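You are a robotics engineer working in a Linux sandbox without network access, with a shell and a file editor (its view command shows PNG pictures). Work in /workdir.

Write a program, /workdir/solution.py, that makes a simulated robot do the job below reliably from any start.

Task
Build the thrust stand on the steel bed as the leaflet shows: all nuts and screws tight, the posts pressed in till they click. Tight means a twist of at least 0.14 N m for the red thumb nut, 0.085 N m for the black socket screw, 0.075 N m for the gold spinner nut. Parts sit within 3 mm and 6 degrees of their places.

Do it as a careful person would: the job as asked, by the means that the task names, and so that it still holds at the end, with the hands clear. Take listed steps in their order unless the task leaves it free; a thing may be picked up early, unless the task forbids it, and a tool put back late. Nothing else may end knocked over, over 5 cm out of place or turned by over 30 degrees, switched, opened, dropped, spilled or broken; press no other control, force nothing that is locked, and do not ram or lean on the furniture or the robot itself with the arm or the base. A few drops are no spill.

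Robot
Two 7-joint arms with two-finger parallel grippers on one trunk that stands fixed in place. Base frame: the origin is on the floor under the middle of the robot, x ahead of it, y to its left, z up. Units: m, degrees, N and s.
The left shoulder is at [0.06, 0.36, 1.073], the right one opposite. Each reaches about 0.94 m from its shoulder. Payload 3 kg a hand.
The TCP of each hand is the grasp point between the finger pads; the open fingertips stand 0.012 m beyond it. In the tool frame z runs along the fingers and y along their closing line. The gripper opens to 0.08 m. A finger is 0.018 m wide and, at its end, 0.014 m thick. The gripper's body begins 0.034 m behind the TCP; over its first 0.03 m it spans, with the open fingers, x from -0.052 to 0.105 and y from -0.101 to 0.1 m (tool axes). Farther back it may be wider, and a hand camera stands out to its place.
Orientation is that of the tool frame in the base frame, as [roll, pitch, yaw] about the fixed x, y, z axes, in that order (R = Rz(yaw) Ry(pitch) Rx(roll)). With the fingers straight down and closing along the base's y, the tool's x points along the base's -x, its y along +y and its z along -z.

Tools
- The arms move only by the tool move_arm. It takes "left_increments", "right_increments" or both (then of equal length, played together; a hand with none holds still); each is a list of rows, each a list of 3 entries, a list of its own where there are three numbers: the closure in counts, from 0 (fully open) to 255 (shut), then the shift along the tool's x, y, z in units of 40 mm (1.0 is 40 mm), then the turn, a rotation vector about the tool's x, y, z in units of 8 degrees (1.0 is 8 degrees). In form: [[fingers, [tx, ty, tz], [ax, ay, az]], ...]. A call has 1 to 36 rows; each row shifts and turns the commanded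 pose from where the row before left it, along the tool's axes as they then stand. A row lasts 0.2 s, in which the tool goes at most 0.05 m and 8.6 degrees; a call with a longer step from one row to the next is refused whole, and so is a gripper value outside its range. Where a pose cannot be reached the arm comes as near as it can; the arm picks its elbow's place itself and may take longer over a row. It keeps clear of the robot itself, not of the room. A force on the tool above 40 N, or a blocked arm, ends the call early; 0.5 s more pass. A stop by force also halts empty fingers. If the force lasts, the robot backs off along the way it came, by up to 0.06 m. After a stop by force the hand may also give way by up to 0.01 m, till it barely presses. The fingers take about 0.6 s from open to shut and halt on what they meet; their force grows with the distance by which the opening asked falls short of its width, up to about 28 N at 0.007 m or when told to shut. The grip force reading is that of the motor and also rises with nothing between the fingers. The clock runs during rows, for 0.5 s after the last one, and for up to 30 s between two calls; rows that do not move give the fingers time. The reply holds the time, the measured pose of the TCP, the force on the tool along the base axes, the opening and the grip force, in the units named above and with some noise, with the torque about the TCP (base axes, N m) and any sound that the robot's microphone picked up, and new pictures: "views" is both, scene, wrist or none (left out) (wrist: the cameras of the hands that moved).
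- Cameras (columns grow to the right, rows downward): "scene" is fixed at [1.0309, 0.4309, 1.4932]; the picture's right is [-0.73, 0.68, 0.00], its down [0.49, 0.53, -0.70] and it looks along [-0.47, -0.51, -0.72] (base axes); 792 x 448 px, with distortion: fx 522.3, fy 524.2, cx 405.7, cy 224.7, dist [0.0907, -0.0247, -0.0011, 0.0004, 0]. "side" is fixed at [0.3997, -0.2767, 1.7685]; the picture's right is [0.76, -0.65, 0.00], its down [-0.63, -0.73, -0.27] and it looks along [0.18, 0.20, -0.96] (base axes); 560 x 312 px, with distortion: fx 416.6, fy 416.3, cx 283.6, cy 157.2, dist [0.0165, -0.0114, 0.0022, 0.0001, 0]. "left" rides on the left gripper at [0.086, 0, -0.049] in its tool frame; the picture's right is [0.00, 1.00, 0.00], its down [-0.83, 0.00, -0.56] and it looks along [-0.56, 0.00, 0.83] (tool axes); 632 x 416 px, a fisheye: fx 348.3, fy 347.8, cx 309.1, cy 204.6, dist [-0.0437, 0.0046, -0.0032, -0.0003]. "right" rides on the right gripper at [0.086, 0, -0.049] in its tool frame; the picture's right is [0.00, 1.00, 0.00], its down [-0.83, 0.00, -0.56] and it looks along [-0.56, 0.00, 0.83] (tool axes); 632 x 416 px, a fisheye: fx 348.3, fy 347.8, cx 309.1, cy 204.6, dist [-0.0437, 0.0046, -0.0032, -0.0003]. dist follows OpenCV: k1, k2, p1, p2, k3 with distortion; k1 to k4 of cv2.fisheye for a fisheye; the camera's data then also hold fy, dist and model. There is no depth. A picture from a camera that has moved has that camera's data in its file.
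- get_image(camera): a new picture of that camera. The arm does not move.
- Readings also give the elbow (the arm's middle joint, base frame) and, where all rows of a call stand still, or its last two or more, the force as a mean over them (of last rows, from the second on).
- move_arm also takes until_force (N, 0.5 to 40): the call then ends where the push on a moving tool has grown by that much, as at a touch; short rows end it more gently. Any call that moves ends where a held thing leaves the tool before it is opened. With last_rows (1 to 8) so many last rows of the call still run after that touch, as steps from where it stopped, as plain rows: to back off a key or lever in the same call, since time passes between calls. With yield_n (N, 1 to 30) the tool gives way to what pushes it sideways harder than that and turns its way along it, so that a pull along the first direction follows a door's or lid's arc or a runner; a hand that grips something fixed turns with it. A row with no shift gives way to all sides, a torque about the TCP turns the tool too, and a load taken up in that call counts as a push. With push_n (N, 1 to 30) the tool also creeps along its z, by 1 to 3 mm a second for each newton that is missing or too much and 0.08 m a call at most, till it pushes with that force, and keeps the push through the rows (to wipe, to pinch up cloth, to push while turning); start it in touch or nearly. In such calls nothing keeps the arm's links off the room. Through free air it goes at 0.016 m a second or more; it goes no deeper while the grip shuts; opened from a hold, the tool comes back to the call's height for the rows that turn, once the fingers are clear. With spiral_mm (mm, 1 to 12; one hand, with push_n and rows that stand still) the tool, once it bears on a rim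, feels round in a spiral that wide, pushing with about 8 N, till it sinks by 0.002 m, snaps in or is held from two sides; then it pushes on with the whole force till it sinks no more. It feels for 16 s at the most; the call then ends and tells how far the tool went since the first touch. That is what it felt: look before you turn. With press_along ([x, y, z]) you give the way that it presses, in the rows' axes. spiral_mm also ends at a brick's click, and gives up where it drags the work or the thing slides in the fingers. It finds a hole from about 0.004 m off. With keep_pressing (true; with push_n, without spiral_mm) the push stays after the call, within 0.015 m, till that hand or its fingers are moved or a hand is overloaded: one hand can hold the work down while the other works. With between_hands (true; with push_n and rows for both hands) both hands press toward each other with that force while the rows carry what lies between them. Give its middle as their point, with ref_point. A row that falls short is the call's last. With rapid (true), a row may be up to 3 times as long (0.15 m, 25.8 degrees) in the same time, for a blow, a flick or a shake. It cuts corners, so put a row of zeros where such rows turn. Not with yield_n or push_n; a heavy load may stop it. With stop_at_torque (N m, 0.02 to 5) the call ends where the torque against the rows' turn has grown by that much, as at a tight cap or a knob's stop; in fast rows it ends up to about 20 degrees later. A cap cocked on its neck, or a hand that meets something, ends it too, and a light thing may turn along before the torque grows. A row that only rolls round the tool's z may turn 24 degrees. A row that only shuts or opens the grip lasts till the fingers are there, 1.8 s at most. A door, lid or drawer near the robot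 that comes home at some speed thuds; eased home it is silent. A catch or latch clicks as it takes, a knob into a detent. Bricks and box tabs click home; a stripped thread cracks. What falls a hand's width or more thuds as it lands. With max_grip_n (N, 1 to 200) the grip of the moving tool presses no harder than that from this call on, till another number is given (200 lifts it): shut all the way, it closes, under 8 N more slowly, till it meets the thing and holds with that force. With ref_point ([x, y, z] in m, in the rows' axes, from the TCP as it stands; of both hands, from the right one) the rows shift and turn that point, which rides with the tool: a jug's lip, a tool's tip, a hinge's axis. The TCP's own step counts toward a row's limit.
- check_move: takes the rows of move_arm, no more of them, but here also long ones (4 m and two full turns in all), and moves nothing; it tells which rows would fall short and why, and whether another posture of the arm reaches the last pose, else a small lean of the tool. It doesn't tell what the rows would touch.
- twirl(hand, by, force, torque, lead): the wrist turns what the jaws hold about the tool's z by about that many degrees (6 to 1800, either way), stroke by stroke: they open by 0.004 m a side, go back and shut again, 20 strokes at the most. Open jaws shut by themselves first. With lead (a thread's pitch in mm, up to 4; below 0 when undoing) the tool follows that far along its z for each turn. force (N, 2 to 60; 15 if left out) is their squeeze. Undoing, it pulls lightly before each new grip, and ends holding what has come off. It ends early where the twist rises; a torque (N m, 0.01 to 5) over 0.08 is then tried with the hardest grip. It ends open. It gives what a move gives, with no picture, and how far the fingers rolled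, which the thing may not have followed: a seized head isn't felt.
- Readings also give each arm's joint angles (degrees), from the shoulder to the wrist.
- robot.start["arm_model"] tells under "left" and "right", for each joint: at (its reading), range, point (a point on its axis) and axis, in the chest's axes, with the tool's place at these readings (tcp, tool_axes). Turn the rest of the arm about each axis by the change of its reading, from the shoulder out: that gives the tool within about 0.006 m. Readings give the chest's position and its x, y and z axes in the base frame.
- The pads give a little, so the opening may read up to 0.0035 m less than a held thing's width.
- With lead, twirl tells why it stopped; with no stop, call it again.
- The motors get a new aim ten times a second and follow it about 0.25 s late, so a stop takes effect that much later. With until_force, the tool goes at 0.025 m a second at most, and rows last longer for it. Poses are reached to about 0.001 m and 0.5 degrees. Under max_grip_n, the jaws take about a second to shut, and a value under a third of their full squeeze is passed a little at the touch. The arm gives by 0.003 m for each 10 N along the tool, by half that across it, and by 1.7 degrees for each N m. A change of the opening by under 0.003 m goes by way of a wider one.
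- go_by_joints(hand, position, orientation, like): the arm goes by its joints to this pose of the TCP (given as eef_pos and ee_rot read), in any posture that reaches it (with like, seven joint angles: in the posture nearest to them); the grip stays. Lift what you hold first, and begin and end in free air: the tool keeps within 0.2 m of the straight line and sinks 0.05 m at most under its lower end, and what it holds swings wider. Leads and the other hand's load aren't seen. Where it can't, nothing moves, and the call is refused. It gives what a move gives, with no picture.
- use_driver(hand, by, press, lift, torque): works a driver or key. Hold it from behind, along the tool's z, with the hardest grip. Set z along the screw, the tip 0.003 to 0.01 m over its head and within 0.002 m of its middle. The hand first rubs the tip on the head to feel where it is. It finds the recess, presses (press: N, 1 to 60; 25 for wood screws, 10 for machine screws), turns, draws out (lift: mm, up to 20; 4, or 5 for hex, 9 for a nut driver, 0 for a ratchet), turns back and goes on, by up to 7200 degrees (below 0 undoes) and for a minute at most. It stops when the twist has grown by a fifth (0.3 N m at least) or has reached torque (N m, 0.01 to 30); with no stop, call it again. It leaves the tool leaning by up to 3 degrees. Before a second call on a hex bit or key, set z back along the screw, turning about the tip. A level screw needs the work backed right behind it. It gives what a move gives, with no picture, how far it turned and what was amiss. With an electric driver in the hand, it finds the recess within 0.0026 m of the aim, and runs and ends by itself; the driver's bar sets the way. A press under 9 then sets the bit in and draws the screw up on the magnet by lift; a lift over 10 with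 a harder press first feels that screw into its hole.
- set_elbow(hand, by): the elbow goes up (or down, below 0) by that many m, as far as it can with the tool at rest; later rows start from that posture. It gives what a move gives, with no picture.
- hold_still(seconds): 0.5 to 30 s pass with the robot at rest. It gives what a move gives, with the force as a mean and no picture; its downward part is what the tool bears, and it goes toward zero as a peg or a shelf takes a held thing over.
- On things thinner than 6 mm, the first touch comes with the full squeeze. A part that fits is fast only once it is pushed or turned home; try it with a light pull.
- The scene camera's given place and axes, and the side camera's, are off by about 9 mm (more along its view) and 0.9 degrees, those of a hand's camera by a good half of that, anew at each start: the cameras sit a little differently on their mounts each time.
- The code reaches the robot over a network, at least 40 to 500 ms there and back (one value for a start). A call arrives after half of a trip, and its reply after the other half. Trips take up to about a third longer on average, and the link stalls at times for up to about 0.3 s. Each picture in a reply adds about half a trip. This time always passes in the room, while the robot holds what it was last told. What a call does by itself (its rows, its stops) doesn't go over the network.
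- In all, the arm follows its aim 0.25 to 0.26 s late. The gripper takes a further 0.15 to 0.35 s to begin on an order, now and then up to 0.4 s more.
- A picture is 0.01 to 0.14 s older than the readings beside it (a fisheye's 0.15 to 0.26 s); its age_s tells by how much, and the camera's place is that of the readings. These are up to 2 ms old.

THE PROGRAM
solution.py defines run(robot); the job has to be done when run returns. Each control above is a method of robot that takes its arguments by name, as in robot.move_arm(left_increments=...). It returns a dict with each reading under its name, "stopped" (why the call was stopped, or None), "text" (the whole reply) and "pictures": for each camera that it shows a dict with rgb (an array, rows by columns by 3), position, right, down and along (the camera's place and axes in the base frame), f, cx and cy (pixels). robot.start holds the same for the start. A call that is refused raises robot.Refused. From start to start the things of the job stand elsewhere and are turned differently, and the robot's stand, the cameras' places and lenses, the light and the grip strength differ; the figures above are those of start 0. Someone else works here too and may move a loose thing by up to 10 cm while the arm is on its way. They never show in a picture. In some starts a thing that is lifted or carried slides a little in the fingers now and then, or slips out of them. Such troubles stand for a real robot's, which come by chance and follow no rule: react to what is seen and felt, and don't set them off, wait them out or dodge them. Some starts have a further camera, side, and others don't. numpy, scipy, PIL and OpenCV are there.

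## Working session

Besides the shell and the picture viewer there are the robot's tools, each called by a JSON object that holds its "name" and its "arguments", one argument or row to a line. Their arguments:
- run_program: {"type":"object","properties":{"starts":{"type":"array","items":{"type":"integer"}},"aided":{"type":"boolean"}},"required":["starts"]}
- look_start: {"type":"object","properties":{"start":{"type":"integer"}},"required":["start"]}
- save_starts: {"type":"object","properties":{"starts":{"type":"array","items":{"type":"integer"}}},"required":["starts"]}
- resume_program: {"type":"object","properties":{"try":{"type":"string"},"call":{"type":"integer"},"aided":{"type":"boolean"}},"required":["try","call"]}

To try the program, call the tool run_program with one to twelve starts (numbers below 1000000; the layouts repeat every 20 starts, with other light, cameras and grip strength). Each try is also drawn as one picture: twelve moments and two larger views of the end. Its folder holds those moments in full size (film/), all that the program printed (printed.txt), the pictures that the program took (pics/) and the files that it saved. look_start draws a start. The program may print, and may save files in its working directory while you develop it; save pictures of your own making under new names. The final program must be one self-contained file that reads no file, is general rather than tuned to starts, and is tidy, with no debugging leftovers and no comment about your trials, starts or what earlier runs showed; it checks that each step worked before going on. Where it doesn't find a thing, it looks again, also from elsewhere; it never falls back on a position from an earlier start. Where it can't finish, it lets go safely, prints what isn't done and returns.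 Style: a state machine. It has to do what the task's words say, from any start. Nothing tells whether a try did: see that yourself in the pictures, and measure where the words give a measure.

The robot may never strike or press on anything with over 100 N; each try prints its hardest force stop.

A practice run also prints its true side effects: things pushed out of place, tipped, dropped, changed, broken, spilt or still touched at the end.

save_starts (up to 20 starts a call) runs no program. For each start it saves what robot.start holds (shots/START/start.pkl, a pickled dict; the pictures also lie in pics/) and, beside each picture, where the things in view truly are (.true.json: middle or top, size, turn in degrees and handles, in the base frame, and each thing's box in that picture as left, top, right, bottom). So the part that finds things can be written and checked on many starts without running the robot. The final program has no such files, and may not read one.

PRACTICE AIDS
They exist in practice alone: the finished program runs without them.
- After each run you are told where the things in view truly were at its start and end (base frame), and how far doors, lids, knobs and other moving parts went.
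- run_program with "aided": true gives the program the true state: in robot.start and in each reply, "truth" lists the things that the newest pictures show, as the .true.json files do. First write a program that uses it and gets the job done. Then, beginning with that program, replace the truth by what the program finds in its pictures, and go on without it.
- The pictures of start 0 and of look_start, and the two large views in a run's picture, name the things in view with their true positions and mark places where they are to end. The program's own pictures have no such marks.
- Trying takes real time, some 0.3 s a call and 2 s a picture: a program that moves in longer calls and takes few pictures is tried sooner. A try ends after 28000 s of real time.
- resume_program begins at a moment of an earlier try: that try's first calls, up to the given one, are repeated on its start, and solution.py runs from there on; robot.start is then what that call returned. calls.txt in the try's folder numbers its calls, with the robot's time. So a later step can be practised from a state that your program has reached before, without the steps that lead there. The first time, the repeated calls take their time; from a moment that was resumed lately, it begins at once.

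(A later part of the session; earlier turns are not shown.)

```bash
cd /workdir/dev; cat tail.py tap.py hook_b.py hook_a.py world.py t9.py; cat lib.py | head -80; cat ed.py
```

```text
# ---- development logging
import sys as _sys, traceback as _tb
PICS=[]; CUR={'b':None,'state':'','truth':[]}
_NM={'spacer':'block','load cell':'cell','thumb nut':'thumb','spinner nut':'spinner'}
_OR={'block':(0,0,6),'cell':(-53.5,0,13.25),'thumb':(0,0,7),'motor':(0,0,24),'screw':(0,0,9),'driver':(0,0,71.5),'propeller':(0,0,4.5),'spinner':(0,0,11),'post':(0,0,38),'guard ring':(6.75,0,8),'bed':(-30,0,18)}
def say(*a):
    CUR['f'].write(' '.join(str(x) for x in a)+'\n'); CUR['f'].flush()
def _ps(P): return 'None' if P is None else '(%.1f,%.1f,%.1f y%.1f l%.1f)'%(*(P[:3,3]*1e3),yaw_of(P),lean_of(P))
def _err(shape,P):
    k=[k for k in KINDS.values() if k.shape is shape]
    if not k or P is None: return ''
    n=_NM.get(k[0].name,k[0].name)
    if n not in _OR: return k[0].name
    c=apply(P,np.array(_OR[n] if n!='guard ring' else (0,0,8))*MM)
    T=[t for t in CUR['truth'] if n in t['name']]
    if not T: return n
    def cen(t): return np.array(t['centre'])-(apply(turn('z',t['yaw']),(6.75*MM,0,0)) if n=='guard ring' else 0)
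    t=min(T,key=lambda t:np.linalg.norm(cen(t)-c))
    return '%s err(%.1f,%.1f,%.1f) yaw%.1f truelean%d'%(n,*((c-cen(t))*1e3),wrap(yaw_of(P)-t['yaw'],k[0].period) if k[0].period else 0,t['tilt'])
def _wrap_look():
    old=Hand.look
    def look(s):
        v=old(s); rep=s.robot.last; CUR['truth']=rep.get('truth') or []
        pic=dict(rep['pictures'][s.side]); pic['rgb']=cv2.imencode('.png',np.asarray(pic['rgb']))[1]
        b=CUR['b']
        _pk.dump(dict(n=s.robot._n,tag='%s %s'%(CUR['state'],b.step.part if b.step else ''),pic=pic,pose=s.pose.copy(),w=s.opening,truth=CUR['truth'],mount=s.mount.copy(),
            things=[(t.kind.name,t.pose) for t in b.bench.things],load=(s.load.kind.name,s.hold,s.grasp.contact) if s.load else None,height=b.bench.height),CUR['p']); CUR['p'].flush()
        return v
    Hand.look=look
    g=globals()
    oldf=g['fit_in_fingers']
    def fif(shape,pose,view,contact):
        sc,P=oldf(shape,pose,view,contact); d=pose_twist(inverse(pose)@P)
        say('    #%d in hand %.2f moved(%.1f,%.1f,%.1f) turned %.1f'%(CUR['r']._n,sc,*((apply(P,shape.centre)-apply(pose,shape.centre))*1e3),angle_between(P,pose)),_err(shape,P)); return sc,P
    g['fit_in_fingers']=fif
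    olds=g['settle_on']
    def so(kind,pose,views,bl,span):
        sc,P=olds(kind,pose,views,bl,span)
        if _sys._getframe(1).f_code.co_name!='detect': say('    #%d settle %.2f'%(CUR['r']._n,sc),_ps(P),_err(kind.shape,P))
        return sc,P
    g['settle_on']=so
    oldp=g['plan_grasp']
    def pg(bench,hand,thing,*a,**k):
        t=_t.process_time(); G=oldp(bench,hand,thing,*a,**k)
        say('    grasp',None if G is None else '%s tool%s contact%s open%.0f'%(hand.side,_ps(thing.pose@inverse(G.approach)@turn('y',180))+(' roll%.0f'%angle_between(G.hold,G.approach)),(G.contact*1e3).round(1),G.opening*1e3),'cpu%.1f'%(_t.process_time()-t)); return G
    g['plan_grasp']=pg
    oldh=Builder.fit_in_holder
    def fh(s,kind,pose,views,skip=None):
        sc,P=oldh(s,kind,pose,views,skip)
        if skip is not None: say('    #%d holder %.2f'%(CUR['r']._n,sc),_ps(P),'rel',_ps(inverse(s.place(s.step))@P) if CUR['state']!='grip' else '',_err(kind.shape,P))
        return sc,P
    Builder.fit_in_holder=fh
    oldc=Builder.candidates
    def cand(s,kind,views,area,*a):
        F=oldc(s,kind,views,area,*a); say('    #%d candidates'%CUR['r']._n,*['%.2f%s'%(sc,_ps(P)) for sc,P in F[:3]]); return F
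    Builder.candidates=cand
    olde=Builder.examine
    def ex(s,thing,pose):
        sc,P=olde(s,thing,pose); say('    #%d examine %.2f'%(CUR['r']._n,sc),_ps(P),_err(thing.kind.shape,P)); return sc,P
    Builder.examine=ex
    for st in State:
        if st is State.DONE: continue
        def mk(name,fn):
            def w(s):
                CUR['state']=name; r=CUR['r']
                say('#%d t%.0f cpu%.0f %s %s sb%.1f'%(r._n,r.last['clock'],_t.process_time()-CUR['t0'],name.upper(),s.step.part if s.step else '',s.setbacks))
                try: out=fn(s)
                except Trouble as e: say('  !! #%d'%r._n,type(e).__name__,e); raise
                if name=='survey':
                    say('    mount',(pose_twist(s.right.mount)*[1e3,1e3,1e3,57.3,57.3,57.3]).round(2),'mat',np.round(s.bench.mat,3).tolist())
                    for t in s.bench.things: say('     ',t.kind.name,_ps(t.pose))
                if CUR.get('hook'): out=CUR['hook'](s,name,out) or out
                return out
            return w
        setattr(Builder,st.name.lower(),mk(st.name.lower(),getattr(Builder,st.name.lower())))
_wrap_look()
def run(robot):
    CUR['f']=open('out.txt','w'); CUR['p']=open('pics.pk','wb'); CUR['t0']=_t.process_time()
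    CUR['r']=r=Tap(robot); r.last=robot.start
    CUR['b']=b=Builder(r)
    try: b.run()
    except Exception: say(_tb.format_exc()); print('CRASH',_tb.format_exc()[-400:])
    say('END t%.0f cpu%.0f'%(r.last['clock'],_t.process_time()-CUR['t0']))
import time as _t, pickle as _pk
class Tap:
    """development only: logs every call"""
    def __init__(s,r):
        s._r=r; s.start=r.start; s.Refused=r.Refused; s._f=open('log.txt','w'); s._n=0; s._t0=_t.time()
    def __getattr__(s,name):
        fn=getattr(s._r,name)
        def call(**k):
            s._n+=1
            d={a:(('%d rows g%d'%(len(b),b[-1][0])) if a.endswith('increments') else b) for a,b in k.items()}
            try: rep=fn(**k)
            except s._r.Refused as e:
                s._f.write('#%d %s %s REFUSED %s\n'%(s._n,name,d,e)); s._f.flush(); raise
            h=k.get('hand') or ('left' if 'left_increments' in k and 'right_increments' not in k else 'right')
            known=('clock','left_','right_','chest','left joints','right joints','taken')
            extra=[l for l in rep['text'].split('\n') if not l.startswith(known)]
            st=''
            if h+'_eef_pos' in rep:
                st='q%s '%[round(x) for x in rep[h+'_joint angles']]+'t%.1f p%s r%s F%s M%s w%.4f gf%.1f'%(rep['clock'],rep[h+'_eef_pos'],rep[h+'_ee_rot'],rep[h+'_contact_force'],rep[h+'_moment'],rep[h+'_gripper_width'],rep[h+'_finger_force'])
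            s._f.write('#%d [%.0f] %s %s %s %s %s\n'%(s._n,_t.time()-s._t0,name,d,st,('STOP '+str(rep['stopped'])) if rep.get('stopped') else '',' | '.join(extra))); s._f.flush()
            s.last=rep
            if name=='twirl' and 'fingers rolled' not in rep:
                s._f.write('KEYS %s\n'%list(rep)); print('NO KEY',[k for k in rep if 'roll' in k]); rep['fingers rolled']=float(rep['text'].split('fingers rolled:')[1].split()[0])
            return rep
        return call
# dev only: lets chosen parts fall on their way, to practise the recovery
import os as _os,re as _re
_m=_re.search(r'start(\d+)',_os.getcwd()); _S=int(_m.group(1)) if _m else 0
_R=np.random.default_rng(_S)
_GROUPS=[('spacer','load cell','thumb nut','motor'),('motor','screw','driver','propeller'),('propeller','spinner nut','post','guard ring')]
_LEFT={n:(2 if n in('screw','post','motor','guard ring','load cell') else 1) for n in _GROUPS[(_S//20+_S)%3]}
def _hook(b,name,out):
    if CUR['r'].last['clock']>4200: return State.DONE
CUR['hook']=_hook
_of=Hand.follow
def _follow(s,poses,stride=ROW_SHIFT):
    n=s.load.kind.name if s.load else None
    if _LEFT.get(n,0)>0 and CUR['state'] in('carry','drive') and len(poses)>3 and distance(s.aim,poses[-1])>0.05 and _sys._getframe(2).f_code.co_name!='put_aside':
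        _LEFT[n]-=1
        rows=[row for pose in poses for row in s._rows_to(pose,stride)][:MOST_ROWS]
        k=int(_R.integers(1,len(rows))); wide=int(255*(1-(s.opening+0.008)/0.08))
        rows=rows[:k]+[[max(0,wide),r[1],r[2]] for r in rows[k:k+3]]
        s._play(rows,keeps_aim=False); s._play([[max(0,wide),[0,0,0],[0,0,0]]]*2,keeps_aim=False); s.closure=max(0,wide)
        say('  INJECTED drop of',n,'row',k)
        raise Dropped('injected drop of the %s'%n)
    return _of(s,poses,stride)
Hand.follow=_follow
_tp=Hand.take_posture
def _take(s,pose,joints):
    q0=np.degrees(s.joints).round(); t0=s.robot.last['clock']; _tp(s,pose,joints)
    say('    #%d posture'%s.robot._n,q0.tolist(),'->',np.degrees(joints).round().tolist(),'got',np.degrees(s.joints).round().tolist(),'%.1fs'%(s.robot.last['clock']-t0),_sys._getframe(1).f_lineno)
Hand.take_posture=_take
import os as _os,re as _re
_m=_re.search(r'start(\d+)',_os.getcwd()); _S=int(_m.group(1)) if _m else 0
def _hook(b,name,out):
    if CUR['r'].last['clock']>4500: return State.DONE
CUR['hook']=_hook
_CNT={}
def _probe(hand,what,grip):
    k=_CNT[what]=_CNT.get(what,0)+1
    sign=1 if (k==1 and what!='spinner') else -1
    if grip: hand.set_opening(0)
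    for i in range(26 if sign<0 else 20):
        rep=hand._play([[255,[0,0,0],[0,0,sign*(i>0)/8]]]+hand._still_rows(7),keeps_aim=False,views='wrist')
        p=np.array(rep['right_eef_pos']); T=[t for t in rep.get('truth') or [] if what in t['name']]
        t=min(T,key=lambda t:np.hypot(*(np.array(t['centre'])-p)[:2])) if T else {}
        say('PROBE',what,sign,i,'yaw',rep['right_ee_rot'][2],'M',rep['right_moment'],'F',rep['right_contact_force'],'true',t.get('yaw'),'gf',rep['right_finger_force'])
        if abs(rep['right_moment'][2])>0.32: break
    if grip: hand.set_opening(0.03)
if _S in (1001,1009):
    _ot=Hand.twirl; _od=Hand.work_driver
    def _tw(s,d,lead,tq):
        r=_ot(s,d,lead,tq); st=s.stop
        if 'rose to' in st: _probe(s,'thumb' if lead==1.0 else 'spinner',True); s.stop=st
        return r
    def _wd(s,d,tq):
        _od(s,d,tq); st=s.stop
        if 'twist' in st: _probe(s,'screw',False); s.stop=st
    Hand.twirl=_tw; Hand.work_driver=_wd
from lib import *
import json
NM={'guard ring':'guard ring','load cell':'cell','motor':'motor','spacer':'block','propeller':'propeller','thumb nut':'thumb','spinner nut':'spinner','screw':'screw'}
def truth_of(s):
    T=[]
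    for f in glob.glob('/workdir/shots/%d/pics/*.true.json'%s):
        for t in json.load(open(f))['things']:
            if not any(t['name']==u['name'] and np.allclose(t['centre'],u['centre'],atol=2e-3) for u in T): T.append(t)
    return T
class FakeRobot:
    class Refused(Exception): pass
    def __init__(s,n): s.start=pickle.load(open('/workdir/shots/%d/start.pkl'%n,'rb'))
def world(s):
    T=truth_of(s); b=Builder(FakeRobot(s)); W=b.bench; W.unseen_height=0
    d=[t for t in T if 'driver' in t['name']]; pr=[t for t in T if 'propeller' in t['name']]
    bed=(true_poses(T,'bed') or [flat(d[0]['centre'][0]+.08,d[0]['centre'][1]+.252,.75,-90) if d else flat(pr[0]['centre'][0]-.04,pr[0]['centre'][1]+.202,.75,-90)])[0]; bed[2,3]=0.75; W.add('bed',bed); c=apply(bed,(-0.03,0,0)); W.height=0.74
    W.mat=((c[0]-.236,c[0]+.316),(c[1]-.360,c[1]+.357))
    L=[t for t in T if t['name']=='leaflet']
    if L: W.add('leaflet',flat(*L[0]['centre'][:2],0.74,L[0]['yaw']+90)@shift(-0.097))
    else: W.add('leaflet',flat(c[0]+0.26,c[1]-0.04,0.74,0))
    W.add('driver stand',flat(c[0]-.080,c[1]-.282,.74,-90)); W.add('rack',flat(c[0]-.098,c[1]+.235,.74,90))
    W.add('driver',W.named('driver stand')[0].pose@shift(z=4*MM))
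    for p in b.holders(KINDS['post']): W.add('post',p)
    W.add('propeller stand',flat(c[0]+.04,c[1]-.232,.74,90))
    for n in LOOSE_PARTS:
        P=true_poses(T,NM[n]); k=sum(st.part==n for st in LEAFLET_STEPS)
        for p in P:
            p[2,3]=0.753 if n=='propeller' else 0.74
            W.add(n,p)
        if len(P)!=k: print('   (start %d: %d of %d %s in the truth)'%(s,len(P),k,n))
    b.right.aim=PARKING['right']; b.surveyed=True
    return b
def gs(G,thing):
    if G is None: return 'NONE'
    t=thing.pose@inverse(G.hold)
    return 'r%d '%round(angle_between(G.hold,G.approach))*(angle_between(G.hold,G.approach)>1)+'t%d w%d+%d c(%g,%g)'%(round(lean_of(t@turn('y',180))),G.width*1e3,round((G.opening-G.width)*1e3),G.contact[0]*1e3,G.contact[2]*1e3)
from world import *
import sys
for s in map(int,sys.argv[1:]) if len(sys.argv)>1 else range(20):
    b=world(s); out=[]; t0=time.time()
    while True:
        w=[st for st in b.agenda if st not in b.done]
        if not w: break
        b.step=st=w[0]
        spare=[t for t in b.bench.named(st.part) if t not in b.seated.values()]
        if not spare: b.done.add(st); continue
        b.thing=th=spare[0]
        G=plan_grasp(b.bench,b.right,th,*b.goals(),end_on=st.perches)
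        o=gs(G,th)
        if G is None:
            if b.driver_is_in_the_way(): b.plan_driver_detour(); out.append('DETOUR'); continue
            for h in (b.right,b.left):
                G2=plan_grasp(b.bench,h,th,*b.staging_goals(h)); o+=' stage-%s:%s'%(h.side,gs(G2,th))
                if G2: break
        out.append('%s %s'%(st.part[:5],o))
        th.pose=b.place(st); b.done.add(st)
        if st.part!='driver': b.seated[st]=th
    print(s,' | '.join(out),'%.0fs'%(time.time()-t0),flush=True)
# dev: loads the parts of the program into this namespace + helpers
import glob,os,pickle,time
_d=os.path.dirname(os.path.abspath(__file__))
for _f in sorted(glob.glob(_d+'/p[0-9]*.py')): exec(compile(open(_f).read(),_f,'exec'))
from sheet import sheet
np.set_printoptions(precision=2,suppress=True,linewidth=200)
def load(run,cam='right'):
    L=[l for l in pickle.load(open(glob.glob('/workdir/runs/%s/log.pkl'%run)[0],'rb')) if l['cam']==cam and l['tag']]
    m=np.eye(4); V=[]
    for l in L:
        v=View(l['pic'],m,l['pose'],l['w']); v.tag=l['tag']; v.truth=l['truth'] or []; V.append(v)
    return V
def overlay(items,view,size=330,pad=14,gamma=0.75,blockers=(),dots=True):
    ls=[Outline(s,p,view,blockers) for s,p in items]
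    px=np.vstack([l.pixels for l in ls])
    if not len(px): return np.zeros((size,size,3),np.uint8)
    c=(px.min(0)+px.max(0))/2; h=np.ptp(px,axis=0).max()/2+pad; k=size/2/h
    A=np.array([[k,0,size/2-k*c[0]],[0,k,size/2-k*c[1]]])
    im=cv2.warpAffine(view.rgb,A,(size,size),flags=cv2.INTER_CUBIC); im=(255*np.clip(im/255.,0,1)**gamma).astype(np.uint8)
    if dots:
      for p in px@A[:,:2].T+A[:,2]: cv2.circle(im,tuple(np.round(p*16).astype(int).tolist()),12,(255,255,0),-1,cv2.LINE_AA,4)
    return im
def show_twist(T): t=pose_twist(T); return np.append(t[:3]*1e3,np.degrees(t[3:]))
ORIGIN={'block':(0,0,6),'cell':(-53.5,0,13.25),'thumb':(0,0,7),'motor':(0,0,24),'screw':(0,0,9),'driver':(0,0,71.5),'propeller':(0,0,4.5),'spinner':(0,0,11),'post':(0,0,38),'guard ring':(6.75,0,8),'bed':(-30,0,18)}
def true_poses(truth,name):
    return [flat(*t['centre'],t['yaw'])@shift(*(-np.array(ORIGIN[name])*MM)) for t in truth if name in t['name']]
def loadc(run,s):
    V=load('%s_start%d'%(run,s)); m,P=pickle.load(open(_d+'/cal%d.pk'%s,'rb')); V[0].mount[:]=m; return V,P
SH={'block':SPACER,'cell':CELL,'thumb':THUMB_NUT,'motor':MOTOR,'screw':SCREW,'driver':DRIVER,'propeller':PROPELLER,'spinner':SPINNER,'post':POST,'guard ring':RING}
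def loadp(run):
    f=open('/workdir/runs/%s/pics.pk'%run,'rb'); V=[]
    while True:
        try: d=pickle.load(f)
        except Exception: break
        d['pic']['rgb']=cv2.imdecode(d['pic']['rgb'],1)
        v=View(d['pic'],d['mount'],d['pose'],d['w']); v.__dict__.update({k:d[k] for k in ('n','tag','truth','things','load','height')}); V.append(v)
    for v in V: v.mount=V[-1].mount
    return V
def bench_of(v,skip=()):
    W=Bench(); W.height=v.height; W.unseen_height=0
    for n,p in v.things:
        if n not in skip: W.add(n,p)
    return W
def mosaic(ims,cols,name):
    ims=list(ims); ims+=[np.zeros_like(ims[0])]*(-len(ims)%cols)
    cv2.imwrite('/workdir/v/'+name,np.vstack([np.hstack(ims[i:i+cols]) for i in range(0,len(ims),cols)])[...,::-1])
def crop(v,pt,half,size=400,gamma=.6):
    c=v.project(np.array(pt)); k=size/2/half; A=np.array([[k,0,size/2-k*c[0]],[0,k,size/2-k*c[1]]])
    return (255*np.clip(cv2.warpAffine(v.rgb,A,(size,size),flags=cv2.INTER_CUBIC)/255.,0,1)**gamma).astype(np.uint8)
def byn(V,n): return [v for v in V if v.n==n][0]
def ps(P): return 'None' if P is None else '(%.1f,%.1f,%.1f y%.1f l%.1f)'%(*(P[:3,3]*1e3),yaw_of(P),lean_of(P))
def sub(f,a,b,n=1):
    s=open(f).read(); assert s.count(a)==n,(f,a,s.count(a))
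    open(f,'w').write(s.replace(a,b))
def between(f,a,b,new):
    s=open(f).read(); i=s.index(a); j=s.index(b,i); assert s.count(a)==1,(f,a)
    open(f,'w').write(s[:i]+new+s[j:])
```

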